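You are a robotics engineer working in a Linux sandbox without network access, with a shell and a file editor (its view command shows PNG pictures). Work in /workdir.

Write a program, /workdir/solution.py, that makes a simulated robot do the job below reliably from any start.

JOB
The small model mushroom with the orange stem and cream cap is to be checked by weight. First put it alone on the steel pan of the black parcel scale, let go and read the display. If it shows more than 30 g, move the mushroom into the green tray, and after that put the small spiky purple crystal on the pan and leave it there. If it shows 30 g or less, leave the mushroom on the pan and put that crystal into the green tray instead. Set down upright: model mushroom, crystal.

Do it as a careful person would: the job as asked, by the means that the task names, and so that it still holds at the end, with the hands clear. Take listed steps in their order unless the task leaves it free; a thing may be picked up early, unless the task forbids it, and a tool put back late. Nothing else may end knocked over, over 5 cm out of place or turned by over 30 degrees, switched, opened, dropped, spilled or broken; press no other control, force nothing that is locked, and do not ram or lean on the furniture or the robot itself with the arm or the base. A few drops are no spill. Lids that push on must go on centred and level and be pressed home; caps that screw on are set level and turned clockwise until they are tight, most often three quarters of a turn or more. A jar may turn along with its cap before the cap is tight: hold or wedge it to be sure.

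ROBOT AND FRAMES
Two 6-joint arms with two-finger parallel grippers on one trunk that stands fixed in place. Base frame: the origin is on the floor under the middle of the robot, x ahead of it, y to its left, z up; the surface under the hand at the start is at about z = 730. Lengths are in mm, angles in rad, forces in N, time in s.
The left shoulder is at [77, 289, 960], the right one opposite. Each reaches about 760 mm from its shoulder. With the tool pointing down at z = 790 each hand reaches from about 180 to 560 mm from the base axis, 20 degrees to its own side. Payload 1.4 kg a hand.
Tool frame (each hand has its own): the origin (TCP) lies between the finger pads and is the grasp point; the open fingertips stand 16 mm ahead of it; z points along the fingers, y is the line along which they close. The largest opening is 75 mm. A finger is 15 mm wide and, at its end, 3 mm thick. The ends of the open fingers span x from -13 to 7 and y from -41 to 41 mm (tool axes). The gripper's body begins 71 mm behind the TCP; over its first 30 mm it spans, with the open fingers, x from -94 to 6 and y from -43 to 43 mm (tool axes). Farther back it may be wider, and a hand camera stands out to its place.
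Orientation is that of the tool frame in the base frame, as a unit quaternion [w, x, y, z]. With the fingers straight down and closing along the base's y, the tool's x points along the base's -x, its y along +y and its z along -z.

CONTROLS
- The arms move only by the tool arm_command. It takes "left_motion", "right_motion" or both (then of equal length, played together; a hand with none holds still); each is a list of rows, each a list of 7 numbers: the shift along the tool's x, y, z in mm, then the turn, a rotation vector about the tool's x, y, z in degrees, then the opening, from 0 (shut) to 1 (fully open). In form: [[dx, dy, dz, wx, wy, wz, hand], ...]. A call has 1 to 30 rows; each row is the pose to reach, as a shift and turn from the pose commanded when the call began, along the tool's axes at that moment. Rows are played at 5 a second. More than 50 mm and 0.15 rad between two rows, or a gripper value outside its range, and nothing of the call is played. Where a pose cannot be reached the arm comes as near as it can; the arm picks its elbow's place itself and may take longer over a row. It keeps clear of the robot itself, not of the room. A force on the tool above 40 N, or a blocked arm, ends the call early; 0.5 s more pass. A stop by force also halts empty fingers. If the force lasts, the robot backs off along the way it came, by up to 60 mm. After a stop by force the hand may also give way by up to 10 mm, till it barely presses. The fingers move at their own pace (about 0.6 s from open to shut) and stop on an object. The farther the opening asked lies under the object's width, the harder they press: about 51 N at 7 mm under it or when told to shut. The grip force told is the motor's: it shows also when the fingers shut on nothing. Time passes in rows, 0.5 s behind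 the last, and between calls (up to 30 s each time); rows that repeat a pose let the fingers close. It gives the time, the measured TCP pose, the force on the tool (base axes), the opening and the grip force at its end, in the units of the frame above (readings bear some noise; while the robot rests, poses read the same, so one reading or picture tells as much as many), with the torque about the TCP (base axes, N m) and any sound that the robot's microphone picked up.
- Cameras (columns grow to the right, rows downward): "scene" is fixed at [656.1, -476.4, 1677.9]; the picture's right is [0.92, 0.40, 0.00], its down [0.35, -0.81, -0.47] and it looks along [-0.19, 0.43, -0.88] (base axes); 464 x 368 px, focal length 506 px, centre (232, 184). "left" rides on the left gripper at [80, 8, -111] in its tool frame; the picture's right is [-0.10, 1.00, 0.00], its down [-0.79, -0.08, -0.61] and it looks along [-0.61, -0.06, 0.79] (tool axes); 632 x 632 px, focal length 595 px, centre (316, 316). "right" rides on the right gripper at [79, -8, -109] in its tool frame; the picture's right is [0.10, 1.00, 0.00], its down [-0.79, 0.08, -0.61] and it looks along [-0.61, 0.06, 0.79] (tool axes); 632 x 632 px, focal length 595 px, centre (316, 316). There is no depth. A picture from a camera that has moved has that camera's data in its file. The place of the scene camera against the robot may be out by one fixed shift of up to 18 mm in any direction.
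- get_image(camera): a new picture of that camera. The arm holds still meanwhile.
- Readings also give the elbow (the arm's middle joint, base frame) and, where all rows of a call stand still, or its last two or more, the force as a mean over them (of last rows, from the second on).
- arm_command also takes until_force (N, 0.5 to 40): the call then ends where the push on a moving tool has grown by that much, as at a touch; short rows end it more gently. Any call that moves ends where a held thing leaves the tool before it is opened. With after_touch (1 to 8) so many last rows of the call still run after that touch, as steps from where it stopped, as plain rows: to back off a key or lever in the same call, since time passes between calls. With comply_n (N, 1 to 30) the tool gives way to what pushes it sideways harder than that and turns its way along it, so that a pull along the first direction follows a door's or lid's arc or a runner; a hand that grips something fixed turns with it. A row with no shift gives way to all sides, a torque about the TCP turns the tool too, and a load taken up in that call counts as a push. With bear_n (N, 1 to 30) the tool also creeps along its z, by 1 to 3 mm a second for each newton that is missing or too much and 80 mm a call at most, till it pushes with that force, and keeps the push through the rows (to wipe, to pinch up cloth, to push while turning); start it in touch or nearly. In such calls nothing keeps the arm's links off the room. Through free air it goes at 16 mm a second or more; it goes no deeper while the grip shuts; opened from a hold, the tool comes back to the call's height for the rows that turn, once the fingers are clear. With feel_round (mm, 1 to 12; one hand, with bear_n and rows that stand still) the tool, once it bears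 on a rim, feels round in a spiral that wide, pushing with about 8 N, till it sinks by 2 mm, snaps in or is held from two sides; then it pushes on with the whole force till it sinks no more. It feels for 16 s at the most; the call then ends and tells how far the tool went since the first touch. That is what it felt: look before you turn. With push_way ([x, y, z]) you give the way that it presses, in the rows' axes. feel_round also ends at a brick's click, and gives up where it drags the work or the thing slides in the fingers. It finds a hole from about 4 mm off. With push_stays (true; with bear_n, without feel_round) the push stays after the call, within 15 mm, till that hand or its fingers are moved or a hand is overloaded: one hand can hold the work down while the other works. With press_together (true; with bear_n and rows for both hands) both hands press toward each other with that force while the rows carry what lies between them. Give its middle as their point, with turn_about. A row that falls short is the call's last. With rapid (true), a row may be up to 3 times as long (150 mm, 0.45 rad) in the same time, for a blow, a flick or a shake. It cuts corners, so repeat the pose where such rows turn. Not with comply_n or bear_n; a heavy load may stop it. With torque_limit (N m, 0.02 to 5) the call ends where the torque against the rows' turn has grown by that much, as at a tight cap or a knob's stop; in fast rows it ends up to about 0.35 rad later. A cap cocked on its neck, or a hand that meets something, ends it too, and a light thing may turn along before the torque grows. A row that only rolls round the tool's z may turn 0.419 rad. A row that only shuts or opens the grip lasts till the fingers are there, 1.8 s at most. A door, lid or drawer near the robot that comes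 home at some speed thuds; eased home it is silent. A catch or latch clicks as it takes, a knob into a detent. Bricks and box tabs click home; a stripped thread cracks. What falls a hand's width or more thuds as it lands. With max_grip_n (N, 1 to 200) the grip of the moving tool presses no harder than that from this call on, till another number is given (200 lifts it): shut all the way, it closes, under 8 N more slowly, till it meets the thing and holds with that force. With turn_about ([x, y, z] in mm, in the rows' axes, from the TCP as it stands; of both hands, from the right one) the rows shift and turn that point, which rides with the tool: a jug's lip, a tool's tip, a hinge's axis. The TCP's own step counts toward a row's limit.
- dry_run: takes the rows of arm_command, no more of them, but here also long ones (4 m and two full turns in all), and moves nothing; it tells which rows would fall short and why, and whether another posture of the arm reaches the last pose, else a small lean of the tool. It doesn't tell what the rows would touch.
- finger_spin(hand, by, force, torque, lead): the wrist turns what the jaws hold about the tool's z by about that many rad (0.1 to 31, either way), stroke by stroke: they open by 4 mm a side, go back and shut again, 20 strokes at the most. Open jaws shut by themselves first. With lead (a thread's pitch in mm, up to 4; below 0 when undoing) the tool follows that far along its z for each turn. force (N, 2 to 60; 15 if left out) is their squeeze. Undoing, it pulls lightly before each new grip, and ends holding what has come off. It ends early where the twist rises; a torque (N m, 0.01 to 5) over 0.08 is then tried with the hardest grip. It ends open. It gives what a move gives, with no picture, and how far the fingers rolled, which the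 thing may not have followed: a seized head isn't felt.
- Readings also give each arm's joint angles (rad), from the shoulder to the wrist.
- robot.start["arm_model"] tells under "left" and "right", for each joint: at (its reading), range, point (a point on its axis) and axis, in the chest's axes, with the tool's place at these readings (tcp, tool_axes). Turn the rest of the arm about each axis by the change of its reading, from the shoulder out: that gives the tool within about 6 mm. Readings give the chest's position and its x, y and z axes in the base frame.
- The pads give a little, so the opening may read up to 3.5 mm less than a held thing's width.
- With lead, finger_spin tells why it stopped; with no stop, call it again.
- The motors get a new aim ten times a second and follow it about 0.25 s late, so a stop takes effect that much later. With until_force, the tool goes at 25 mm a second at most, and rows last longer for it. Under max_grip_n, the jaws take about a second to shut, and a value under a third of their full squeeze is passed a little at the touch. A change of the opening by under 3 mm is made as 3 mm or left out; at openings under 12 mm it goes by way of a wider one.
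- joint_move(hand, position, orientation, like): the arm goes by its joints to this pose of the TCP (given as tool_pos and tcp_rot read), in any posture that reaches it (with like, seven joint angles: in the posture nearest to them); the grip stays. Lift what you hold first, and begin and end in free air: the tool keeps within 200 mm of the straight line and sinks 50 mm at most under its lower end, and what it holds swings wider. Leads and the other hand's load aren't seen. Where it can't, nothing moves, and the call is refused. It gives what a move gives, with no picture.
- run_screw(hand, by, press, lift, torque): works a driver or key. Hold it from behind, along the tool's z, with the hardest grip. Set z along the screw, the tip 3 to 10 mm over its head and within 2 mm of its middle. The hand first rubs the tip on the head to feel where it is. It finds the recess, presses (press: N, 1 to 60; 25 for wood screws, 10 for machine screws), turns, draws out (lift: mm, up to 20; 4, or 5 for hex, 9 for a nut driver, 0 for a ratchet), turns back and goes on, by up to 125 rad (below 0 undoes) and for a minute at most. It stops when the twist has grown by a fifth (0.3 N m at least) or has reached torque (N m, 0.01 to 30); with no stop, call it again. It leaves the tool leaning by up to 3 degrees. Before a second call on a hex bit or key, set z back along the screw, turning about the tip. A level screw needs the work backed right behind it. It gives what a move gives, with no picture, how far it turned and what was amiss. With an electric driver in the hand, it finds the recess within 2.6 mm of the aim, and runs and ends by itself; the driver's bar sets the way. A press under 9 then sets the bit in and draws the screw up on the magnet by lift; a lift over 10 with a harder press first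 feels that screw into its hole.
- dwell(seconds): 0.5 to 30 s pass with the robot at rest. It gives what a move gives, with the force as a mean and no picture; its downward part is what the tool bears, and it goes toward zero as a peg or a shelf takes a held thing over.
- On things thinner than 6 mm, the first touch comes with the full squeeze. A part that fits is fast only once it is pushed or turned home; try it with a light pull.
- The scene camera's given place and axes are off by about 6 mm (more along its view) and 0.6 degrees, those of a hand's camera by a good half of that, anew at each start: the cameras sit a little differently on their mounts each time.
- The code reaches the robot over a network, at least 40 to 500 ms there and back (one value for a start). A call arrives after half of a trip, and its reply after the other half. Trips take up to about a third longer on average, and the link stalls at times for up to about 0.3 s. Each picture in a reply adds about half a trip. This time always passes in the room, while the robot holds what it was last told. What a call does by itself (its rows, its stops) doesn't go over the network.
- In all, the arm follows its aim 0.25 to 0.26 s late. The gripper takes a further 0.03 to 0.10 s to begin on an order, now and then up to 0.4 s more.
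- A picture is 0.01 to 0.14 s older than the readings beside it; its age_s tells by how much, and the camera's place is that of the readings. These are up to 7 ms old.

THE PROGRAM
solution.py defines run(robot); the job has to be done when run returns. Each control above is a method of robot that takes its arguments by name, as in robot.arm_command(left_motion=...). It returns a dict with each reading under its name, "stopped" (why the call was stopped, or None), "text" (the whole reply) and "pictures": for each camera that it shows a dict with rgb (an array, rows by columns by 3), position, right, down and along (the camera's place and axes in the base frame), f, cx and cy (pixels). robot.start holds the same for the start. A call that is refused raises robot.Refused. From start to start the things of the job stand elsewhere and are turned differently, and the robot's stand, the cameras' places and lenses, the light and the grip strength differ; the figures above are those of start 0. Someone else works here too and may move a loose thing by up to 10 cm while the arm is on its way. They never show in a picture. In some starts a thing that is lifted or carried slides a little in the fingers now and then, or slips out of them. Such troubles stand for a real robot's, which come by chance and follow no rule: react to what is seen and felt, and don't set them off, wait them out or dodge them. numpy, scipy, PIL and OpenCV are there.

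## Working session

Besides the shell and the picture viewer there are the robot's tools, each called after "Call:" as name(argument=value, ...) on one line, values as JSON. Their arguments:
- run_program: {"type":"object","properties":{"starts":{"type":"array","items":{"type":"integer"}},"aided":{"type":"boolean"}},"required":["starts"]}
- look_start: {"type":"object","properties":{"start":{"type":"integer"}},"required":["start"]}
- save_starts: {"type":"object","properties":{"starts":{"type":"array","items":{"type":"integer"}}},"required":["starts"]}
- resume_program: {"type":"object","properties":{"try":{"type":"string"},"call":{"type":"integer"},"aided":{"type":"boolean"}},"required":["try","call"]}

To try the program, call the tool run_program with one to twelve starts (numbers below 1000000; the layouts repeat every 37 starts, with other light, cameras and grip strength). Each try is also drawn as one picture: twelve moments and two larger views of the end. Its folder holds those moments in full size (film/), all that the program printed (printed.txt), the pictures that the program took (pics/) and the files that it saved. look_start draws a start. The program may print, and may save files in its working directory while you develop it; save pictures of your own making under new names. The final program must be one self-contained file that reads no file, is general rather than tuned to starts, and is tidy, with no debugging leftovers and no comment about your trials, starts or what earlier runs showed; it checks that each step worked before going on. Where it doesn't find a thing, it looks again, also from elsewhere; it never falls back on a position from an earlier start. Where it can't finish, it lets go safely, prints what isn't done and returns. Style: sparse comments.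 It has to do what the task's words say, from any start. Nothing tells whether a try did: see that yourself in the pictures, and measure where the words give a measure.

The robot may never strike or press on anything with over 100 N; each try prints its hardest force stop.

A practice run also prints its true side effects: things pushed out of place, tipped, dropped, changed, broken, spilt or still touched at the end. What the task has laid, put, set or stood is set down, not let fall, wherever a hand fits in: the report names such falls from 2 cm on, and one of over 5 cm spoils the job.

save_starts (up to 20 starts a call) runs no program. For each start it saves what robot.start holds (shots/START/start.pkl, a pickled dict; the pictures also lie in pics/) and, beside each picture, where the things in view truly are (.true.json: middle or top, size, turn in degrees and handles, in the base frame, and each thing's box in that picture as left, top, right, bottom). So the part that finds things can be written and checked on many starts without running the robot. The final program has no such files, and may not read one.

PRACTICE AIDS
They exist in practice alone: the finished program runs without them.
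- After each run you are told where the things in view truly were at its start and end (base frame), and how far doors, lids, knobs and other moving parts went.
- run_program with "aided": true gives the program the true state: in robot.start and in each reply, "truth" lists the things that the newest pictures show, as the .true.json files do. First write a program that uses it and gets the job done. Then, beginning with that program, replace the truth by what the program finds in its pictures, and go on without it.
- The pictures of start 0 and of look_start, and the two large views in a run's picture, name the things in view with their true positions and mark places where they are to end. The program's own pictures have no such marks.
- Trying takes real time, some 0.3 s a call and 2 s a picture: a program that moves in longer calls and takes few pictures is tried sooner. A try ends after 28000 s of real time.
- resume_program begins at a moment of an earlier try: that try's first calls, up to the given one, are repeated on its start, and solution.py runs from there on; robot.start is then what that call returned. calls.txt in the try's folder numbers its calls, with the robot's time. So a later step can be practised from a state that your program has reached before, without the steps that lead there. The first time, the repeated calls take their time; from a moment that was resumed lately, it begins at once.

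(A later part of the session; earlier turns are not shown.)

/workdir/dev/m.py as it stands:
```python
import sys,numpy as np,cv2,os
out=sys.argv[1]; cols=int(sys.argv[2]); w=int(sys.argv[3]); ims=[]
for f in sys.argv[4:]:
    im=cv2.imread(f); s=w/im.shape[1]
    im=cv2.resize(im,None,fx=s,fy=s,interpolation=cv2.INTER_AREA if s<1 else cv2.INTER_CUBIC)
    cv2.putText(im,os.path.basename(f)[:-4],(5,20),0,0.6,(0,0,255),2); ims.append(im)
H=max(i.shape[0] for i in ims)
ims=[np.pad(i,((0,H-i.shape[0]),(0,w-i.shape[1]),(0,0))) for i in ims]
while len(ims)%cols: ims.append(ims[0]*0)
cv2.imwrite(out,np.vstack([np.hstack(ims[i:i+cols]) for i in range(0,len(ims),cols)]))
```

Call:
run_program(starts=[542,543,544,545,546,547,548,550,551,552,553,554])

```text
start 542: the program ran to its end; ended at 234 s after 134 calls; force stops 0; side effects: none; picture: runs/079_start542/film.png
truly, at the start (base frame, mm): model mushroom middle [524.0, -195.0, 761.0], turned 145.0 degrees; parcel scale pan top [418.0, 90.0, 748.0], turned -90.0 degrees; finished parts tray middle [629.0, 124.0, 740.0], turned 131.0 degrees; model crystal middle [419.0, -52.0, 751.0], turned -38.0 degrees; parcel scale tare button middle [314.0, 35.0, 749.0], slid to -0.0 (shut 0.0, open 2.0); ring diorama middle [400.0, -365.0, 829.0], turned -142.0 degrees; parcel scale middle [400.0, 90.0, 739.0], turned -90.0 degrees; model cat middle [320.0, -268.0, 750.0], turned -126.0 degrees; model penguin middle [335.0, -150.0, 747.0], turned -144.0 degrees; model turtle middle [336.0, -208.0, 738.0], turned -121.0 degrees; model frog middle [400.0, -160.0, 745.0], turned -142.0 degrees
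truly, at the end (base frame, mm): model mushroom middle [633.0, 123.0, 765.0], turned -140.0 degrees; parcel scale pan top [418.0, 90.0, 748.0], turned -90.0 degrees; finished parts tray middle [629.0, 124.0, 740.0], turned 131.0 degrees; model crystal middle [413.0, 93.0, 769.0], turned -24.0 degrees; ring diorama middle [400.0, -365.0, 829.0], turned -142.0 degrees; model cat middle [320.0, -268.0, 750.0], turned -126.0 degrees; model turtle middle [336.0, -208.0, 738.0], turned -121.0 degrees; model penguin middle [335.0, -150.0, 747.0], turned -144.0 degrees; model frog middle [400.0, -160.0, 745.0], turned -142.0 degrees
truly, parts that move: parcel scale tare button slides from 0 (shut) to 2 (open) mm: -0 at the start, -0 to -0 on the way, -0 at the end; first jointed lizard sixth link turns from -30 (shut) to 30 (open) degrees: -14 at the start, -14 to -14 on the way, -14 at the end; first jointed lizard fifth link turns from -30 (shut) to 30 (open) degrees: -22 at the start, -22 to -22 on the way, -22 at the end; first jointed lizard fourth link turns from -30 (shut) to 30 (open) degrees: -16 at the start, -16 to -16 on the way, -16 at the end; first jointed lizard third link turns from -30 (shut) to 30 (open) degrees: 8 at the start, 8 to 8 on the way, 8 at the end; first jointed lizard second link turns from -30 (shut) to 30 (open) degrees: 18 at the start, 18 to 18 on the way, 18 at the end; second jointed lizard sixth link turns from -30 (shut) to 30 (open) degrees: -14 at the start, -14 to -14 on the way, -14 at the end; first jointed lizard first link turns from -30 (shut) to 30 (open) degrees: 14 at the start, 14 to 14 on the way, 14 at the end
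The display shows 55 g.
Done.

start 543: the program ran to its end; ended at 241 s after 133 calls; force stops 0; side effects: none; picture: runs/079_start543/film.png
truly, at the start (base frame, mm): model mushroom middle [464.0, -227.0, 761.0], turned -105.0 degrees; parcel scale pan top [468.0, 90.0, 748.0], turned -90.0 degrees; finished parts tray middle [680.0, 134.0, 740.0], turned -93.0 degrees; model crystal middle [402.0, -83.0, 751.0], turned -42.0 degrees; model penguin middle [385.0, -150.0, 747.0], turned -144.0 degrees; parcel scale tare button middle [364.0, 35.0, 749.0], slid to -0.0 (shut 0.0, open 2.0); model turtle middle [386.0, -208.0, 738.0], turned -121.0 degrees; model cat middle [369.0, -268.0, 750.0], turned -126.0 degrees; model frog middle [450.0, -160.0, 745.0], turned -142.0 degrees; parcel scale middle [450.0, 90.0, 739.0], turned -90.0 degrees; ring diorama middle [450.0, -365.0, 829.0], turned -142.0 degrees; first jointed lizard sixth link middle [610.0, -248.0, 735.0], turned to -14.0 degrees (shut -30.0, open 30.0); first jointed lizard fifth link middle [637.0, -236.0, 736.0], turned to -22.0 degrees (shut -30.0, open 30.0); second jointed lizard sixth link middle [645.0, -280.0, 735.0], turned to -14.0 degrees (shut -30.0, open 30.0); first jointed lizard fourth link middle [660.0, -217.0, 736.0], turned to -16.0 degrees (shut -30.0, open 30.0); first jointed lizard third link middle [674.0, -192.0, 737.0], turned to 8.0 degrees (shut -30.0, open 30.0)
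truly, at the end (base frame, mm): model mushroom middle [680.0, 135.0, 765.0], turned 25.0 degrees; parcel scale pan top [468.0, 90.0, 748.0], turned -90.0 degrees; finished parts tray middle [680.0, 134.0, 740.0], turned -93.0 degrees; model crystal middle [473.0, 94.0, 769.0], turned -28.0 degrees; ring diorama middle [450.0, -365.0, 829.0], turned -142.0 degrees; model cat middle [369.0, -268.0, 750.0], turned -126.0 degrees; model turtle middle [386.0, -208.0, 738.0], turned -121.0 degrees
truly, parts that move: parcel scale tare button slides from 0 (shut) to 2 (open) mm: -0 at the start, -0 to -0 on the way, -0 at the end; first jointed lizard sixth link turns from -30 (shut) to 30 (open) degrees: -14 at the start, -14 to -14 on the way, -14 at the end; first jointed lizard fifth link turns from -30 (shut) to 30 (open) degrees: -22 at the start, -22 to -22 on the way, -22 at the end; second jointed lizard sixth link turns from -30 (shut) to 30 (open) degrees: -14 at the start, -14 to -14 on the way, -14 at the end; first jointed lizard fourth link turns from -30 (shut) to 30 (open) degrees: -16 at the start, -16 to -16 on the way, -16 at the end; first jointed lizard third link turns from -30 (shut) to 30 (open) degrees: 8 at the start, 8 to 8 on the way, 8 at the end; first jointed lizard second link turns from -30 (shut) to 30 (open) degrees: 18 at the start, 18 to 18 on the way, 18 at the end; second jointed lizard fifth link turns from -30 (shut) to 30 (open) degrees: -22 at the start, -22 to -22 on the way, -22 at the end
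The display shows 55 g.
Trying again: the crystal is not where it was.
Done.

start 544: the program ran to its end; ended at 267 s after 141 calls; force stops 0; side effects: none; picture: runs/079_start544/film.png
truly, at the start (base frame, mm): model mushroom middle [653.0, -229.0, 761.0], turned -95.0 degrees; parcel scale pan top [518.0, 140.0, 748.0], turned -90.0 degrees; finished parts tray middle [681.0, 166.0, 740.0], turned 88.0 degrees; model crystal middle [530.0, 10.0, 751.0], turned 107.0 degrees; parcel scale tare button middle [414.0, 85.0, 749.0], slid to -0.0 (shut 0.0, open 2.0); parcel scale middle [500.0, 140.0, 739.0], turned -90.0 degrees; ring diorama middle [500.0, -315.0, 829.0], turned -142.0 degrees; model cat middle [419.0, -218.0, 750.0], turned -126.0 degrees; model penguin middle [435.0, -100.0, 747.0], turned -144.0 degrees; model turtle middle [436.0, -158.0, 738.0], turned -121.0 degrees; model frog middle [500.0, -110.0, 745.0], turned -142.0 degrees
truly, at the end (base frame, mm): model mushroom middle [682.0, 169.0, 765.0], turned 58.0 degrees; parcel scale pan top [518.0, 140.0, 748.0], turned -90.0 degrees; finished parts tray middle [681.0, 166.0, 740.0], turned 88.0 degrees; model crystal middle [515.0, 141.0, 769.0], turned 121.0 degrees; ring diorama middle [500.0, -315.0, 829.0], turned -142.0 degrees; model cat middle [419.0, -218.0, 750.0], turned -126.0 degrees
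truly, parts that move: parcel scale tare button slides from 0 (shut) to 2 (open) mm: -0 at the start, -0 to -0 on the way, -0 at the end; first jointed lizard sixth link turns from -30 (shut) to 30 (open) degrees: -14 at the start, -14.5 to -14 on the way, -14.5 at the end; first jointed lizard fifth link turns from -30 (shut) to 30 (open) degrees: -22 at the start, -23.9 to -22 on the way, -23.9 at the end; first jointed lizard fourth link turns from -30 (shut) to 30 (open) degrees: -16 at the start, -17.4 to -16 on the way, -17.4 at the end; first jointed lizard third link turns from -30 (shut) to 30 (open) degrees: 8 at the start, 7.8 to 8 on the way, 7.8 at the end; first jointed lizard second link turns from -30 (shut) to 30 (open) degrees: 18 at the start, 18 to 18.1 on the way, 18.1 at the end; second jointed lizard sixth link turns from -30 (shut) to 30 (open) degrees: -14 at the start, -14 to -14 on the way, -14 at the end; second jointed lizard fifth link turns from -30 (shut) to 30 (open) degrees: -22 at the start, -22 to -22 on the way, -22 at the end
The display shows 55 g.
Trying again: the mushroom is not where it was.
Done.

start 545: the program ran to its end; ended at 188 s after 143 calls; force stops 0; side effects: none; picture: runs/079_start545/film.png
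truly, at the start (base frame, mm): model mushroom middle [526.0, -173.0, 761.0], turned 75.0 degrees; parcel scale pan top [468.0, 140.0, 748.0], turned -90.0 degrees; finished parts tray middle [640.0, 87.0, 740.0], turned 94.0 degrees; model crystal middle [528.0, 8.0, 751.0], turned 164.0 degrees; parcel scale tare button middle [364.0, 85.0, 749.0], slid to -0.0 (shut 0.0, open 2.0); parcel scale middle [450.0, 140.0, 739.0], turned -90.0 degrees; ring diorama middle [450.0, -315.0, 829.0], turned -142.0 degrees; model penguin middle [385.0, -100.0, 747.0], turned -144.0 degrees; model cat middle [369.0, -218.0, 750.0], turned -126.0 degrees; model frog middle [450.0, -110.0, 745.0], turned -142.0 degrees; model turtle middle [386.0, -158.0, 738.0], turned -121.0 degrees
truly, at the end (base frame, mm): model mushroom middle [643.0, 87.0, 765.0], turned 114.0 degrees; parcel scale pan top [468.0, 140.0, 748.0], turned -90.0 degrees; finished parts tray middle [640.0, 87.0, 740.0], turned 94.0 degrees; model crystal middle [461.0, 141.0, 769.0], turned 175.0 degrees; ring diorama middle [450.0, -315.0, 829.0], turned -142.0 degrees; model cat middle [369.0, -218.0, 750.0], turned -126.0 degrees; model turtle middle [386.0, -158.0, 738.0], turned -121.0 degrees
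truly, parts that move: parcel scale tare button slides from 0 (shut) to 2 (open) mm: -0 at the start, -0 to -0 on the way, -0 at the end; first jointed lizard sixth link turns from -30 (shut) to 30 (open) degrees: -14 at the start, -14 to -14 on the way, -14 at the end; first jointed lizard fifth link turns from -30 (shut) to 30 (open) degrees: -22 at the start, -22 to -22 on the way, -22 at the end; second jointed lizard sixth link turns from -30 (shut) to 30 (open) degrees: -14 at the start, -14 to -14 on the way, -14 at the end; first jointed lizard fourth link turns from -30 (shut) to 30 (open) degrees: -16 at the start, -16 to -16 on the way, -16 at the end; first jointed lizard third link turns from -30 (shut) to 30 (open) degrees: 8 at the start, 8 to 8 on the way, 8 at the end; first jointed lizard second link turns from -30 (shut) to 30 (open) degrees: 18 at the start, 18 to 18 on the way, 18 at the end; second jointed lizard fifth link turns from -30 (shut) to 30 (open) degrees: -22 at the start, -22 to -22 on the way, -22 at the end
The display shows 55 g.
Done.

start 546: the program ran to its end; ended at 254 s after 150 calls; force stops 0; side effects: none; picture: runs/079_start546/film.png
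truly, at the start (base frame, mm): model mushroom middle [539.0, -185.0, 761.0], turned 75.0 degrees; parcel scale pan top [468.0, 140.0, 748.0], turned -90.0 degrees; finished parts tray middle [711.0, 117.0, 740.0], turned -98.0 degrees; model crystal middle [544.0, -17.0, 751.0], turned -9.0 degrees; parcel scale tare button middle [364.0, 85.0, 749.0], slid to -0.0 (shut 0.0, open 2.0); parcel scale middle [450.0, 140.0, 739.0], turned -90.0 degrees; ring diorama middle [450.0, -315.0, 829.0], turned -142.0 degrees; model penguin middle [385.0, -100.0, 747.0], turned -144.0 degrees; model frog middle [450.0, -110.0, 745.0], turned -142.0 degrees; model cat middle [369.0, -218.0, 750.0], turned -126.0 degrees; model turtle middle [386.0, -158.0, 738.0], turned -121.0 degrees
truly, at the end (base frame, mm): model mushroom middle [709.0, 116.0, 765.0], turned 157.0 degrees; parcel scale pan top [468.0, 140.0, 748.0], turned -90.0 degrees; finished parts tray middle [711.0, 117.0, 740.0], turned -98.0 degrees; model crystal middle [468.0, 142.0, 769.0], turned 27.0 degrees; ring diorama middle [450.0, -315.0, 829.0], turned -142.0 degrees; model cat middle [369.0, -218.0, 750.0], turned -126.0 degrees
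truly, parts that move: parcel scale tare button slides from 0 (shut) to 2 (open) mm: -0 at the start, -0 to -0 on the way, -0 at the end; first jointed lizard sixth link turns from -30 (shut) to 30 (open) degrees: -14 at the start, -14 to -14 on the way, -14 at the end; first jointed lizard fifth link turns from -30 (shut) to 30 (open) degrees: -22 at the start, -22 to -22 on the way, -22 at the end; first jointed lizard fourth link turns from -30 (shut) to 30 (open) degrees: -16 at the start, -16 to -16 on the way, -16 at the end; second jointed lizard sixth link turns from -30 (shut) to 30 (open) degrees: -14 at the start, -14 to -14 on the way, -14 at the end; first jointed lizard third link turns from -30 (shut) to 30 (open) degrees: 8 at the start, 8 to 8 on the way, 8 at the end; first jointed lizard second link turns from -30 (shut) to 30 (open) degrees: 18 at the start, 18 to 18 on the way, 18 at the end; first jointed lizard first link turns from -30 (shut) to 30 (open) degrees: 14 at the start, 14 to 14 on the way, 14 at the end
The display shows 55 g.
Trying again: the mushroom is not where it was.
Trying again: the mushroom is not where it was set down.
Done.

start 547: the program ran to its end; ended at 217 s after 153 calls; force stops 0; side effects: none; picture: runs/079_start547/film.png
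truly, at the start (base frame, mm): model mushroom middle [578.0, -105.0, 761.0], turned -118.0 degrees; parcel scale pan top [468.0, 140.0, 748.0], turned -90.0 degrees; finished parts tray middle [636.0, 84.0, 740.0], turned 82.0 degrees; model crystal middle [504.0, 17.0, 751.0], turned 148.0 degrees; parcel scale tare button middle [364.0, 85.0, 749.0], slid to -0.0 (shut 0.0, open 2.0); parcel scale middle [450.0, 140.0, 739.0], turned -90.0 degrees; ring diorama middle [450.0, -315.0, 829.0], turned -142.0 degrees; model cat middle [369.0, -218.0, 750.0], turned -126.0 degrees; model penguin middle [385.0, -100.0, 747.0], turned -144.0 degrees; model frog middle [450.0, -110.0, 745.0], turned -142.0 degrees; model turtle middle [386.0, -158.0, 738.0], turned -121.0 degrees; first jointed lizard sixth link middle [610.0, -198.0, 735.0], turned to -14.0 degrees (shut -30.0, open 30.0)
truly, at the end (base frame, mm): model mushroom middle [642.0, 79.0, 765.0], turned -94.0 degrees; parcel scale pan top [468.0, 140.0, 748.0], turned -90.0 degrees; finished parts tray middle [636.0, 84.0, 740.0], turned 82.0 degrees; model crystal middle [462.0, 141.0, 769.0], turned 165.0 degrees; ring diorama middle [450.0, -315.0, 829.0], turned -142.0 degrees; model cat middle [369.0, -218.0, 750.0], turned -126.0 degrees
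truly, parts that move: parcel scale tare button slides from 0 (shut) to 2 (open) mm: -0 at the start, -0 to -0 on the way, -0 at the end; first jointed lizard sixth link turns from -30 (shut) to 30 (open) degrees: -14 at the start, -14 to -14 on the way, -14 at the end; first jointed lizard fifth link turns from -30 (shut) to 30 (open) degrees: -22 at the start, -22 to -22 on the way, -22 at the end; second jointed lizard sixth link turns from -30 (shut) to 30 (open) degrees: -14 at the start, -14 to -14 on the way, -14 at the end; first jointed lizard fourth link turns from -30 (shut) to 30 (open) degrees: -16 at the start, -16 to -16 on the way, -16 at the end; first jointed lizard third link turns from -30 (shut) to 30 (open) degrees: 8 at the start, 8 to 8 on the way, 8 at the end; second jointed lizard fifth link turns from -30 (shut) to 30 (open) degrees: -22 at the start, -22 to -22 on the way, -22 at the end; first jointed lizard second link turns from -30 (shut) to 30 (open) degrees: 18 at the start, 18 to 18 on the way, 18 at the end
The display shows 55 g.
Done.

start 548: the program ran to its end; ended at 254 s after 140 calls; force stops 0; side effects: none; picture: runs/079_start548/film.png
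truly, at the start (base frame, mm): model mushroom middle [535.0, -147.0, 761.0], turned -28.0 degrees; parcel scale pan top [418.0, 90.0, 748.0], turned -90.0 degrees; finished parts tray middle [625.0, 163.0, 740.0], turned 9.0 degrees; model crystal middle [435.0, -93.0, 751.0], turned -15.0 degrees; ring diorama middle [400.0, -365.0, 829.0], turned -142.0 degrees; parcel scale tare button middle [314.0, 35.0, 749.0], slid to -0.0 (shut 0.0, open 2.0); parcel scale middle [400.0, 90.0, 739.0], turned -90.0 degrees; model cat middle [320.0, -268.0, 750.0], turned -126.0 degrees; model turtle middle [336.0, -208.0, 738.0], turned -121.0 degrees; first jointed lizard sixth link middle [560.0, -248.0, 735.0], turned to -14.0 degrees (shut -30.0, open 30.0); model frog middle [400.0, -160.0, 745.0], turned -142.0 degrees; model penguin middle [335.0, -150.0, 747.0], turned -144.0 degrees; first jointed lizard fifth link middle [588.0, -236.0, 736.0], turned to -22.0 degrees (shut -30.0, open 30.0); ring diorama middle [720.0, -380.0, 829.0], turned -145.0 degrees
truly, at the end (base frame, mm): model mushroom middle [628.0, 160.0, 765.0], turned -8.0 degrees; parcel scale pan top [418.0, 90.0, 748.0], turned -90.0 degrees; finished parts tray middle [625.0, 163.0, 740.0], turned 9.0 degrees; model crystal middle [419.0, 91.0, 769.0], turned 4.0 degrees; ring diorama middle [400.0, -365.0, 829.0], turned -142.0 degrees; model cat middle [320.0, -268.0, 750.0], turned -126.0 degrees; model turtle middle [336.0, -208.0, 738.0], turned -121.0 degrees; model penguin middle [335.0, -150.0, 747.0], turned -144.0 degrees
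truly, parts that move: parcel scale tare button slides from 0 (shut) to 2 (open) mm: -0 at the start, -0 to -0 on the way, -0 at the end; first jointed lizard sixth link turns from -30 (shut) to 30 (open) degrees: -14 at the start, -14 to -14 on the way, -14 at the end; first jointed lizard fifth link turns from -30 (shut) to 30 (open) degrees: -22 at the start, -22 to -22 on the way, -22 at the end; first jointed lizard first link turns from -30 (shut) to 30 (open) degrees: 14 at the start, 14 to 14 on the way, 14 at the end; first jointed lizard second link turns from -30 (shut) to 30 (open) degrees: 18 at the start, 18 to 18 on the way, 18 at the end; first jointed lizard fourth link turns from -30 (shut) to 30 (open) degrees: -16 at the start, -16 to -16 on the way, -16 at the end; first jointed lizard third link turns from -30 (shut) to 30 (open) degrees: 8 at the start, 8 to 8 on the way, 8 at the end; second jointed lizard sixth link turns from -30 (shut) to 30 (open) degrees: -14 at the start, -14 to -14 on the way, -14 at the end
The display shows 55 g.
Done.

start 550: the program ran to its end; ended at 231 s after 145 calls; force stops 0; side effects: none; picture: runs/079_start550/film.png
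truly, at the start (base frame, mm): model mushroom middle [517.0, -161.0, 761.0], turned -88.0 degrees; parcel scale pan top [418.0, 90.0, 748.0], turned -90.0 degrees; finished parts tray middle [609.0, 171.0, 740.0], turned -130.0 degrees; model crystal middle [524.0, -102.0, 751.0], turned 11.0 degrees; parcel scale tare button middle [314.0, 35.0, 749.0], slid to -0.0 (shut 0.0, open 2.0); ring diorama middle [400.0, -365.0, 829.0], turned -142.0 degrees; parcel scale middle [400.0, 90.0, 739.0], turned -90.0 degrees; model cat middle [320.0, -268.0, 750.0], turned -126.0 degrees; model penguin middle [335.0, -150.0, 747.0], turned -144.0 degrees; model turtle middle [336.0, -208.0, 738.0], turned -121.0 degrees; model frog middle [400.0, -160.0, 745.0], turned -142.0 degrees
truly, at the end (base frame, mm): model mushroom middle [609.0, 171.0, 765.0], turned -19.0 degrees; parcel scale pan top [418.0, 90.0, 748.0], turned -90.0 degrees; finished parts tray middle [609.0, 171.0, 740.0], turned -130.0 degrees; model crystal middle [407.0, 79.0, 769.0], turned 53.0 degrees; ring diorama middle [400.0, -365.0, 829.0], turned -142.0 degrees; model cat middle [320.0, -268.0, 750.0], turned -126.0 degrees; model turtle middle [336.0, -208.0, 738.0], turned -121.0 degrees
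truly, parts that move: parcel scale tare button slides from 0 (shut) to 2 (open) mm: -0 at the start, -0 to -0 on the way, -0 at the end; first jointed lizard sixth link turns from -30 (shut) to 30 (open) degrees: -14 at the start, -14 to -14 on the way, -14 at the end; first jointed lizard fifth link turns from -30 (shut) to 30 (open) degrees: -22 at the start, -22 to -22 on the way, -22 at the end; first jointed lizard fourth link turns from -30 (shut) to 30 (open) degrees: -16 at the start, -16 to -16 on the way, -16 at the end; second jointed lizard sixth link turns from -30 (shut) to 30 (open) degrees: -14 at the start, -14 to -14 on the way, -14 at the end; first jointed lizard third link turns from -30 (shut) to 30 (open) degrees: 8 at the start, 8 to 8 on the way, 8 at the end; first jointed lizard second link turns from -30 (shut) to 30 (open) degrees: 18 at the start, 18 to 18 on the way, 18 at the end; second jointed lizard fifth link turns from -30 (shut) to 30 (open) degrees: -22 at the start, -22 to -22 on the way, -22 at the end
Trying again: the mushroom is not where it was.
The display shows 55 g.
Done.

start 551: the program ran to its end; ended at 207 s after 144 calls; force stops 0; side effects: none; picture: runs/079_start551/film.png
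truly, at the start (base frame, mm): model mushroom middle [631.0, -159.0, 761.0], turned -6.0 degrees; parcel scale pan top [518.0, 140.0, 748.0], turned -90.0 degrees; finished parts tray middle [732.0, 151.0, 740.0], turned -2.0 degrees; model crystal middle [516.0, 3.0, 751.0], turned 14.0 degrees; parcel scale tare button middle [414.0, 85.0, 749.0], slid to -0.0 (shut 0.0, open 2.0); parcel scale middle [500.0, 140.0, 739.0], turned -90.0 degrees; ring diorama middle [500.0, -315.0, 829.0], turned -142.0 degrees; model cat middle [419.0, -218.0, 750.0], turned -126.0 degrees; model penguin middle [435.0, -100.0, 747.0], turned -144.0 degrees; model turtle middle [436.0, -158.0, 738.0], turned -121.0 degrees; model frog middle [500.0, -110.0, 745.0], turned -142.0 degrees
truly, at the end (base frame, mm): model mushroom middle [717.0, 151.0, 765.0], turned 33.0 degrees; parcel scale pan top [518.0, 140.0, 748.0], turned -90.0 degrees; finished parts tray middle [732.0, 151.0, 740.0], turned -2.0 degrees; model crystal middle [528.0, 141.0, 769.0], turned 12.0 degrees; ring diorama middle [500.0, -315.0, 829.0], turned -142.0 degrees; model cat middle [419.0, -218.0, 750.0], turned -126.0 degrees
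truly, parts that move: parcel scale tare button slides from 0 (shut) to 2 (open) mm: -0 at the start, -0 to -0 on the way, -0 at the end; first jointed lizard sixth link turns from -30 (shut) to 30 (open) degrees: -14 at the start, -14 to -14 on the way, -14 at the end; first jointed lizard fifth link turns from -30 (shut) to 30 (open) degrees: -22 at the start, -22 to -22 on the way, -22 at the end; first jointed lizard fourth link turns from -30 (shut) to 30 (open) degrees: -16 at the start, -16 to -16 on the way, -16 at the end; second jointed lizard sixth link turns from -30 (shut) to 30 (open) degrees: -14 at the start, -14 to -14 on the way, -14 at the end; first jointed lizard third link turns from -30 (shut) to 30 (open) degrees: 8 at the start, 8 to 8 on the way, 8 at the end; first jointed lizard second link turns from -30 (shut) to 30 (open) degrees: 18 at the start, 18 to 18 on the way, 18 at the end; second jointed lizard fifth link turns from -30 (shut) to 30 (open) degrees: -22 at the start, -22 to -22 on the way, -22 at the end
The display shows 55 g.
Trying again: the crystal is not where it was.
Done.

start 552: the program ran to its end; ended at 235 s after 150 calls; force stops 0; side effects: none; picture: runs/079_start552/film.png
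truly, at the start (base frame, mm): model mushroom middle [633.0, -165.0, 761.0], turned 12.0 degrees; parcel scale pan top [518.0, 140.0, 748.0], turned -90.0 degrees; finished parts tray middle [718.0, 92.0, 740.0], turned -95.0 degrees; model crystal middle [503.0, -8.0, 751.0], turned -140.0 degrees; parcel scale tare button middle [414.0, 85.0, 749.0], slid to -0.0 (shut 0.0, open 2.0); parcel scale middle [500.0, 140.0, 739.0], turned -90.0 degrees; ring diorama middle [500.0, -315.0, 829.0], turned -142.0 degrees; model cat middle [419.0, -218.0, 750.0], turned -126.0 degrees; model penguin middle [435.0, -100.0, 747.0], turned -144.0 degrees; model frog middle [500.0, -110.0, 745.0], turned -142.0 degrees; model turtle middle [436.0, -158.0, 738.0], turned -121.0 degrees
truly, at the end (base frame, mm): model mushroom middle [723.0, 94.0, 765.0], turned 47.0 degrees; parcel scale pan top [518.0, 140.0, 748.0], turned -90.0 degrees; finished parts tray middle [718.0, 92.0, 740.0], turned -95.0 degrees; model crystal middle [532.0, 138.0, 769.0], turned -110.0 degrees; ring diorama middle [500.0, -315.0, 829.0], turned -142.0 degrees; model cat middle [419.0, -218.0, 750.0], turned -126.0 degrees
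truly, parts that move: parcel scale tare button slides from 0 (shut) to 2 (open) mm: -0 at the start, -0 to -0 on the way, -0 at the end; first jointed lizard sixth link turns from -30 (shut) to 30 (open) degrees: -14 at the start, -14 to -14 on the way, -14 at the end; first jointed lizard fifth link turns from -30 (shut) to 30 (open) degrees: -22 at the start, -22 to -22 on the way, -22 at the end; first jointed lizard fourth link turns from -30 (shut) to 30 (open) degrees: -16 at the start, -16 to -16 on the way, -16 at the end; second jointed lizard sixth link turns from -30 (shut) to 30 (open) degrees: -14 at the start, -14 to -14 on the way, -14 at the end; first jointed lizard third link turns from -30 (shut) to 30 (open) degrees: 8 at the start, 8 to 8 on the way, 8 at the end; first jointed lizard second link turns from -30 (shut) to 30 (open) degrees: 18 at the start, 18 to 18 on the way, 18 at the end; second jointed lizard fifth link turns from -30 (shut) to 30 (open) degrees: -22 at the start, -22 to -22 on the way, -22 at the end
The display shows 55 g.
Trying again: the mushroom is not where it was.
Done.

start 553: the program ran to its end; ended at 248 s after 164 calls; force stops 0; side effects: none; picture: runs/079_start553/film.png
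truly, at the start (base frame, mm): model mushroom middle [548.0, -285.0, 761.0], turned -91.0 degrees; parcel scale pan top [518.0, 40.0, 748.0], turned -90.0 degrees; finished parts tray middle [729.0, -2.0, 740.0], turned -158.0 degrees; model crystal middle [537.0, -95.0, 751.0], turned 40.0 degrees; parcel scale tare button middle [414.0, -15.0, 749.0], slid to -0.0 (shut 0.0, open 2.0); ring diorama middle [500.0, -415.0, 829.0], turned -142.0 degrees; parcel scale middle [500.0, 40.0, 739.0], turned -90.0 degrees; model cat middle [419.0, -318.0, 750.0], turned -126.0 degrees; model turtle middle [436.0, -258.0, 738.0], turned -121.0 degrees; model penguin middle [435.0, -200.0, 747.0], turned -144.0 degrees; model frog middle [500.0, -210.0, 745.0], turned -142.0 degrees
truly, at the end (base frame, mm): model mushroom middle [695.0, -18.0, 765.0], turned 25.0 degrees; parcel scale pan top [518.0, 40.0, 748.0], turned -90.0 degrees; finished parts tray middle [729.0, -2.0, 740.0], turned -158.0 degrees; model crystal middle [510.0, 10.0, 769.0], turned 10.0 degrees; ring diorama middle [500.0, -415.0, 829.0], turned -142.0 degrees; model cat middle [419.0, -318.0, 750.0], turned -126.0 degrees; model turtle middle [436.0, -258.0, 738.0], turned -121.0 degrees; model penguin middle [435.0, -200.0, 747.0], turned -144.0 degrees
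truly, parts that move: parcel scale tare button slides from 0 (shut) to 2 (open) mm: -0 at the start, -0 to -0 on the way, -0 at the end; first jointed lizard sixth link turns from -30 (shut) to 30 (open) degrees: -14 at the start, -14 to -14 on the way, -14 at the end; first jointed lizard fifth link turns from -30 (shut) to 30 (open) degrees: -22 at the start, -22 to -22 on the way, -22 at the end; first jointed lizard fourth link turns from -30 (shut) to 30 (open) degrees: -16 at the start, -16 to -16 on the way, -16 at the end; first jointed lizard third link turns from -30 (shut) to 30 (open) degrees: 8 at the start, 8 to 8 on the way, 8 at the end; second jointed lizard sixth link turns from -30 (shut) to 30 (open) degrees: -14 at the start, -14 to -14 on the way, -14 at the end; first jointed lizard second link turns from -30 (shut) to 30 (open) degrees: 18 at the start, 18 to 18 on the way, 18 at the end; second jointed lizard fifth link turns from -30 (shut) to 30 (open) degrees: -22 at the start, -22 to -22 on the way, -22 at the end
The display shows 55 g.
Trying again: the mushroom is not where it was set down.
Trying again: the crystal is not where it was.
Trying again: the crystal is not where it was.
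Trying again: the crystal is not where it was.
Done.

start 554: the program ran to its end; ended at 241 s after 152 calls; force stops 0; side effects: none; picture: runs/079_start554/film.png
truly, at the start (base frame, mm): model mushroom middle [525.0, -181.0, 761.0], turned -139.0 degrees; parcel scale pan top [418.0, 90.0, 748.0], turned -90.0 degrees; finished parts tray middle [593.0, 141.0, 740.0], turned -92.0 degrees; model crystal middle [418.0, -66.0, 751.0], turned -154.0 degrees; ring diorama middle [400.0, -365.0, 829.0], turned -142.0 degrees; parcel scale tare button middle [314.0, 35.0, 749.0], slid to -0.0 (shut 0.0, open 2.0); parcel scale middle [400.0, 90.0, 739.0], turned -90.0 degrees; model cat middle [319.0, -268.0, 750.0], turned -126.0 degrees; model turtle middle [336.0, -208.0, 738.0], turned -121.0 degrees; model penguin middle [335.0, -150.0, 747.0], turned -144.0 degrees; model frog middle [400.0, -160.0, 745.0], turned -142.0 degrees
truly, at the end (base frame, mm): model mushroom middle [594.0, 140.0, 765.0], turned -118.0 degrees; parcel scale pan top [418.0, 90.0, 748.0], turned -90.0 degrees; finished parts tray middle [593.0, 141.0, 740.0], turned -92.0 degrees; model crystal middle [427.0, 85.0, 769.0], turned -138.0 degrees; ring diorama middle [400.0, -365.0, 829.0], turned -142.0 degrees; model cat middle [319.0, -268.0, 750.0], turned -126.0 degrees; model turtle middle [336.0, -208.0, 738.0], turned -121.0 degrees; model penguin middle [335.0, -150.0, 747.0], turned -144.0 degrees; model frog middle [400.0, -160.0, 745.0], turned -142.0 degrees
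truly, parts that move: parcel scale tare button slides from 0 (shut) to 2 (open) mm: -0 at the start, -0 to -0 on the way, -0 at the end; first jointed lizard sixth link turns from -30 (shut) to 30 (open) degrees: -14 at the start, -14 to -14 on the way, -14 at the end; first jointed lizard fifth link turns from -30 (shut) to 30 (open) degrees: -22 at the start, -22 to -22 on the way, -22 at the end; first jointed lizard fourth link turns from -30 (shut) to 30 (open) degrees: -16 at the start, -16 to -16 on the way, -16 at the end; second jointed lizard sixth link turns from -30 (shut) to 30 (open) degrees: -14 at the start, -14 to -14 on the way, -14 at the end; first jointed lizard third link turns from -30 (shut) to 30 (open) degrees: 8 at the start, 8 to 8 on the way, 8 at the end; first jointed lizard second link turns from -30 (shut) to 30 (open) degrees: 18 at the start, 18 to 18 on the way, 18 at the end; second jointed lizard fifth link turns from -30 (shut) to 30 (open) degrees: -22 at the start, -22 to -22 on the way, -22 at the end
Trying again: the mushroom is not where it was.
The display shows 55 g.
Done.
```

```bash
cd /workdir && ls runs/078_start533/pics/*.png | sed 's/.*\///' | tr '\n' ' '; python3 dev/m.py /tmp/s.png 6 260 $(ls runs/078_start533/pics/*.png | tail -34 | head -24)
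```

```text
000_left.png 000_right.png 000_scene.png 002_left.png 005_right.png 006_scene.png 008_left.png 011_left.png 013_left.png 015_left.png 019_right.png 022_right.png 024_right.png 027_right.png 029_right.png 032_scene.png 034_right.png 037_right.png 040_right.png 042_right.png 043_scene.png 044_right.png 048_right.png 052_right.png 054_right.png 055_scene.png 057_right.png 066_right.png 070_left.png 073_left.png 075_scene.png 076_scene.png 078_right.png 081_right.png 083_right.png 084_scene.png 085_right.png 088_right.png 091_right.png 092_scene.png 094_right.png 108_right.png 110_scene.png 112_left.png 115_scene.png 117_right.png 119_right.png 121_right.png 124_right.png 125_scene.png 126_right.png 129_right.png 131_right.png 136_right.png 137_scene.png 139_right.png 151_right.png 153_scene.png 154_scene.png 156_left.png 
```

View /tmp/s.png

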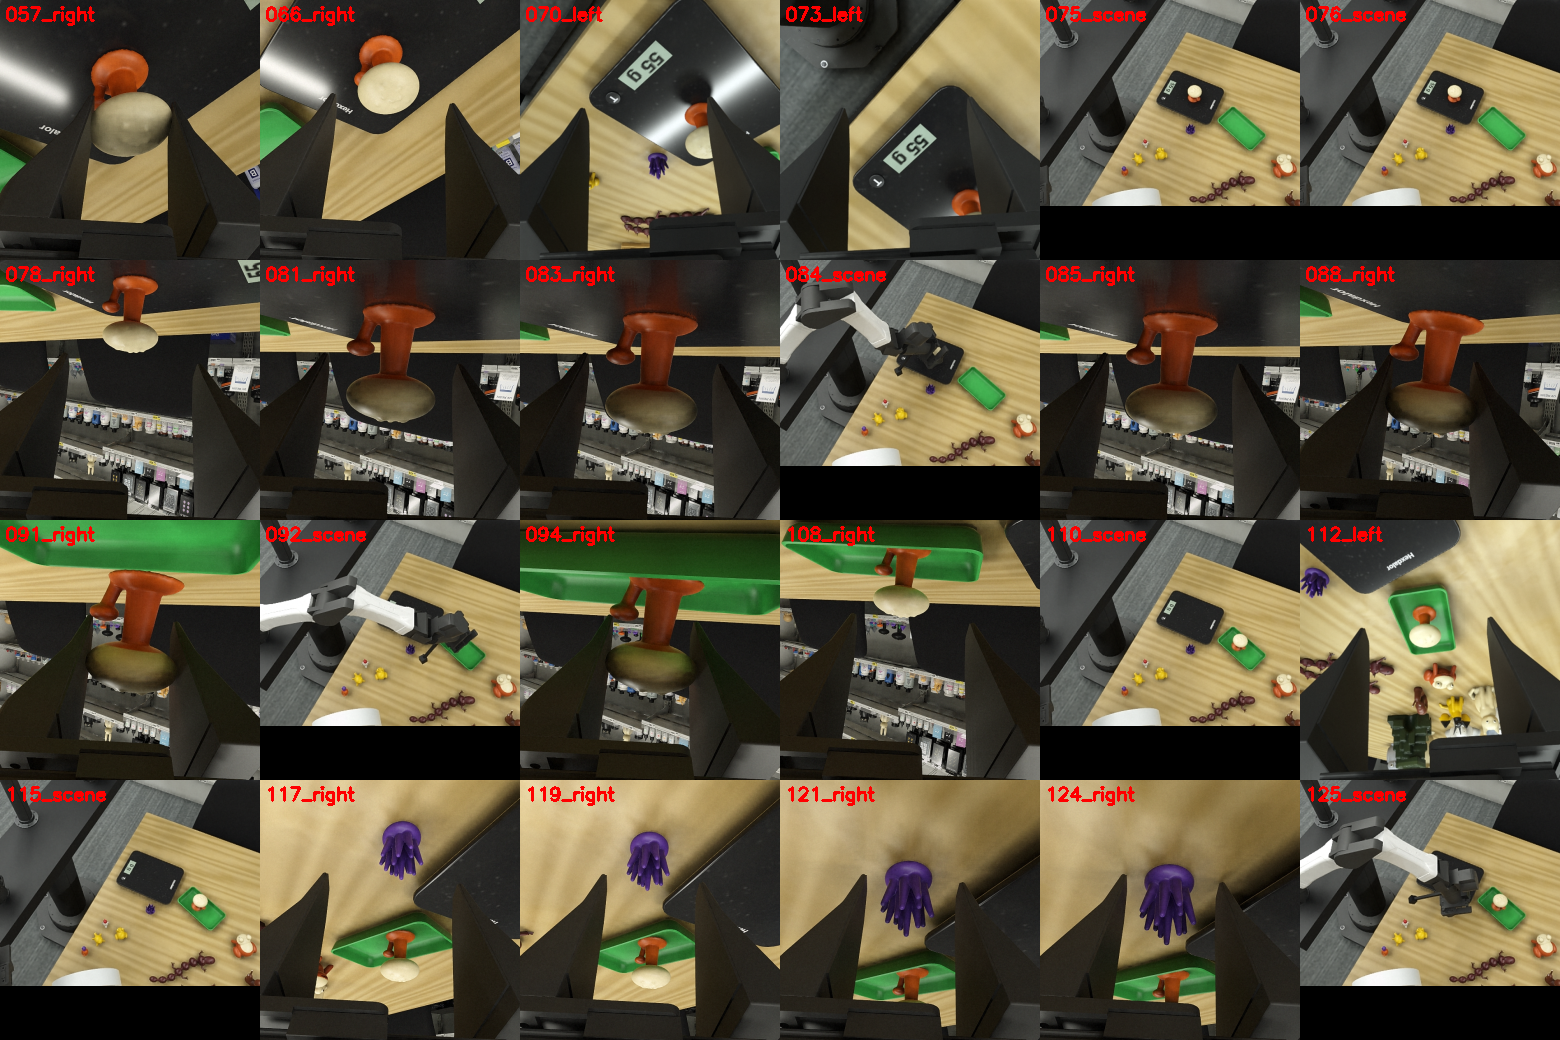

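```bash
cd /workdir && python3 dev/m.py /tmp/s.png 6 260 $(ls runs/079_start553/pics/*.png | tail -34 | head -30); cmp solution.py dev/final_078.py && echo same; grep -l "Trying" runs/07[89]_*/printed.txt | wc -l; cat runs/07[89]_*/printed.txt | sort | uniq -c
```

```text
same
16
     24 Done.
     24 The display shows 55 g.
      5 Trying again: the crystal is not where it was.
      3 Trying again: the mushroom is not where it was set down.
     12 Trying again: the mushroom is not where it was.
```

View /tmp/s.png

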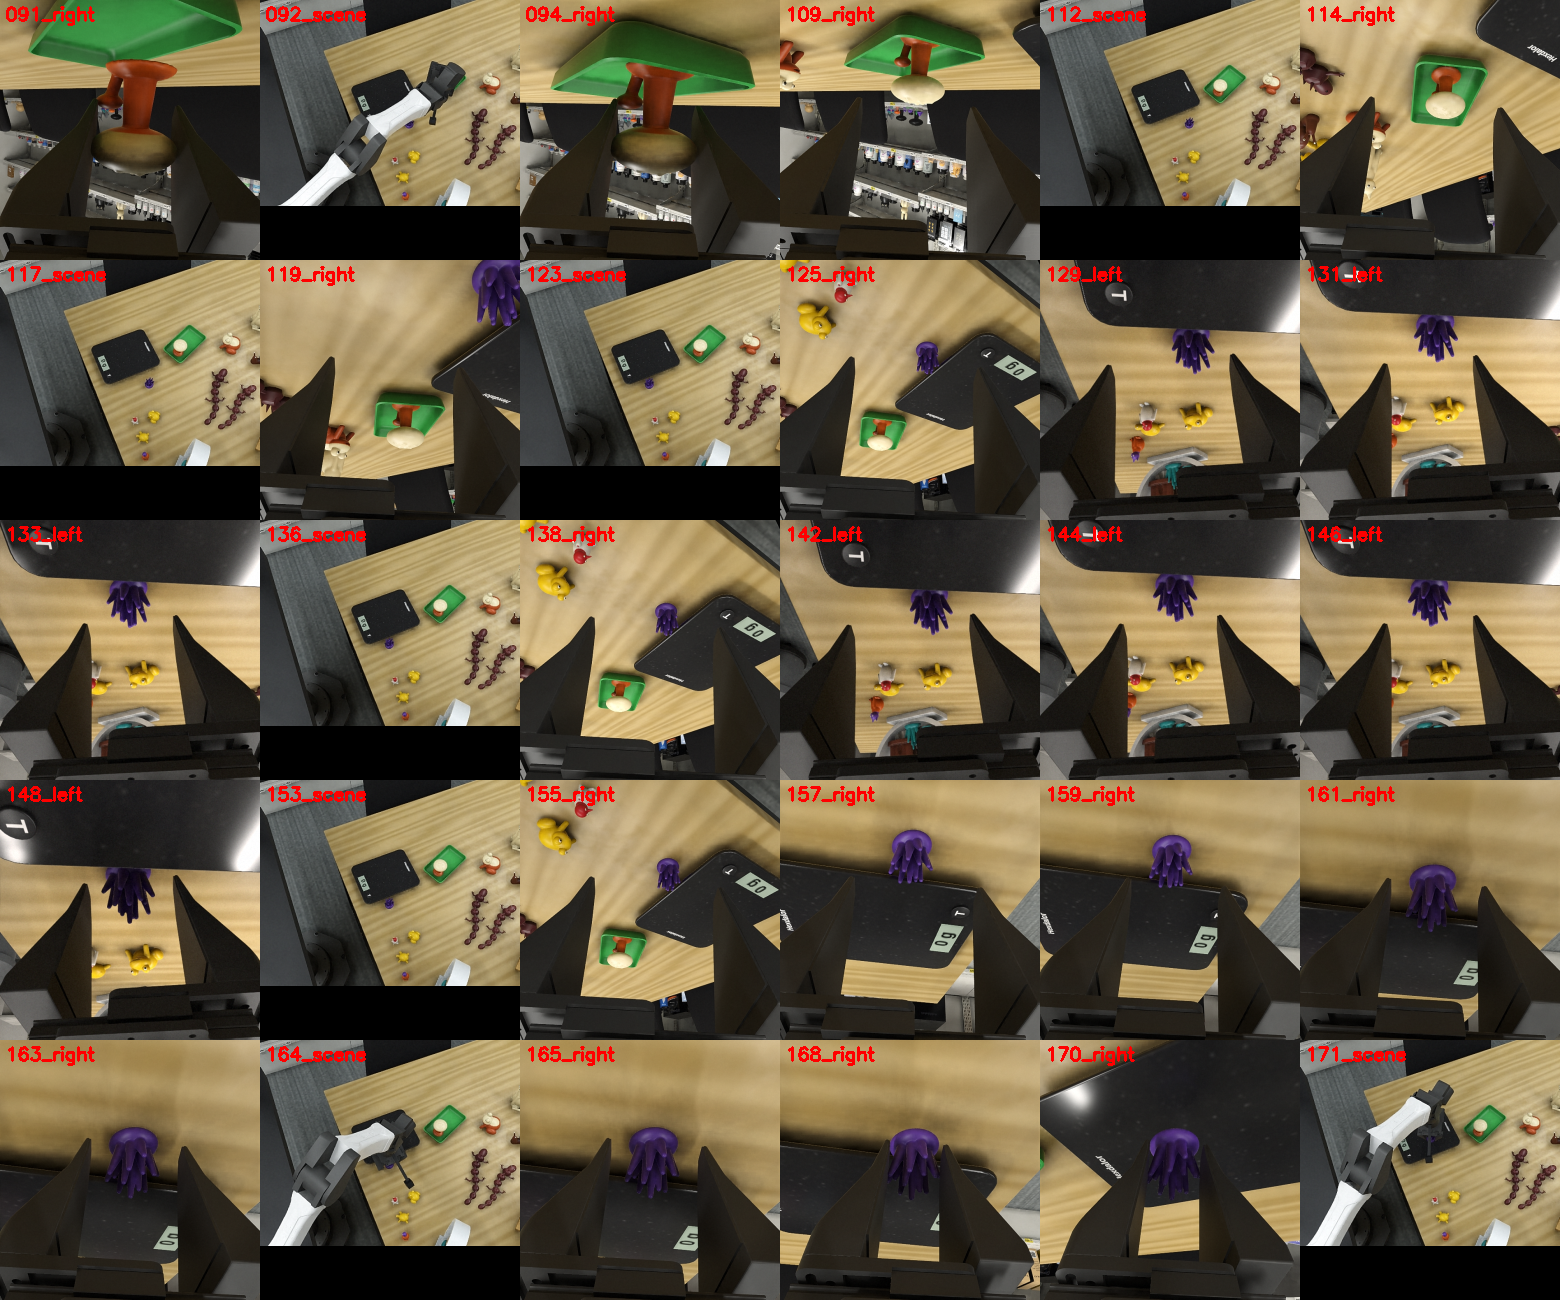

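Call:
run_program(starts=[549])

```text
start 549: the program ran to its end; ended at 208 s after 129 calls; force stops 0; side effects: none; picture: runs/080_start549/film.png
truly, at the start (base frame, mm): model mushroom middle [504.0, -198.0, 761.0], turned 100.0 degrees; parcel scale pan top [418.0, 90.0, 748.0], turned -90.0 degrees; finished parts tray middle [601.0, 139.0, 740.0], turned 113.0 degrees; model crystal middle [394.0, -34.0, 751.0], turned 121.0 degrees; ring diorama middle [400.0, -365.0, 829.0], turned -142.0 degrees; parcel scale tare button middle [314.0, 35.0, 749.0], slid to -0.0 (shut 0.0, open 2.0); model cat middle [319.0, -268.0, 750.0], turned -126.0 degrees; parcel scale middle [400.0, 90.0, 739.0], turned -90.0 degrees; model turtle middle [336.0, -208.0, 738.0], turned -121.0 degrees; model penguin middle [335.0, -150.0, 747.0], turned -144.0 degrees; model frog middle [400.0, -160.0, 745.0], turned -142.0 degrees; first jointed lizard sixth link middle [560.0, -248.0, 735.0], turned to -14.0 degrees (shut -30.0, open 30.0); second jointed lizard sixth link middle [595.0, -280.0, 735.0], turned to -14.0 degrees (shut -30.0, open 30.0)
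truly, at the end (base frame, mm): model mushroom middle [597.0, 141.0, 765.0], turned 170.0 degrees; parcel scale pan top [418.0, 90.0, 748.0], turned -90.0 degrees; finished parts tray middle [601.0, 139.0, 740.0], turned 113.0 degrees; model crystal middle [416.0, 95.0, 769.0], turned 139.0 degrees; ring diorama middle [400.0, -365.0, 829.0], turned -142.0 degrees; model cat middle [319.0, -268.0, 750.0], turned -126.0 degrees; model turtle middle [336.0, -208.0, 738.0], turned -121.0 degrees; model penguin middle [335.0, -150.0, 747.0], turned -144.0 degrees; model frog middle [400.0, -160.0, 745.0], turned -142.0 degrees
truly, parts that move: parcel scale tare button slides from 0 (shut) to 2 (open) mm: -0 at the start, -0 to -0 on the way, -0 at the end; first jointed lizard sixth link turns from -30 (shut) to 30 (open) degrees: -14 at the start, -14 to -14 on the way, -14 at the end; second jointed lizard sixth link turns from -30 (shut) to 30 (open) degrees: -14 at the start, -14 to -14 on the way, -14 at the end; first jointed lizard fifth link turns from -30 (shut) to 30 (open) degrees: -22 at the start, -22 to -22 on the way, -22 at the end; first jointed lizard fourth link turns from -30 (shut) to 30 (open) degrees: -16 at the start, -16 to -16 on the way, -16 at the end; first jointed lizard third link turns from -30 (shut) to 30 (open) degrees: 8 at the start, 8 to 8 on the way, 8 at the end; first jointed lizard second link turns from -30 (shut) to 30 (open) degrees: 18 at the start, 18 to 18 on the way, 18 at the end; second jointed lizard fifth link turns from -30 (shut) to 30 (open) degrees: -22 at the start, -22 to -22 on the way, -22 at the end
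The display shows 55 g.
Done.
```

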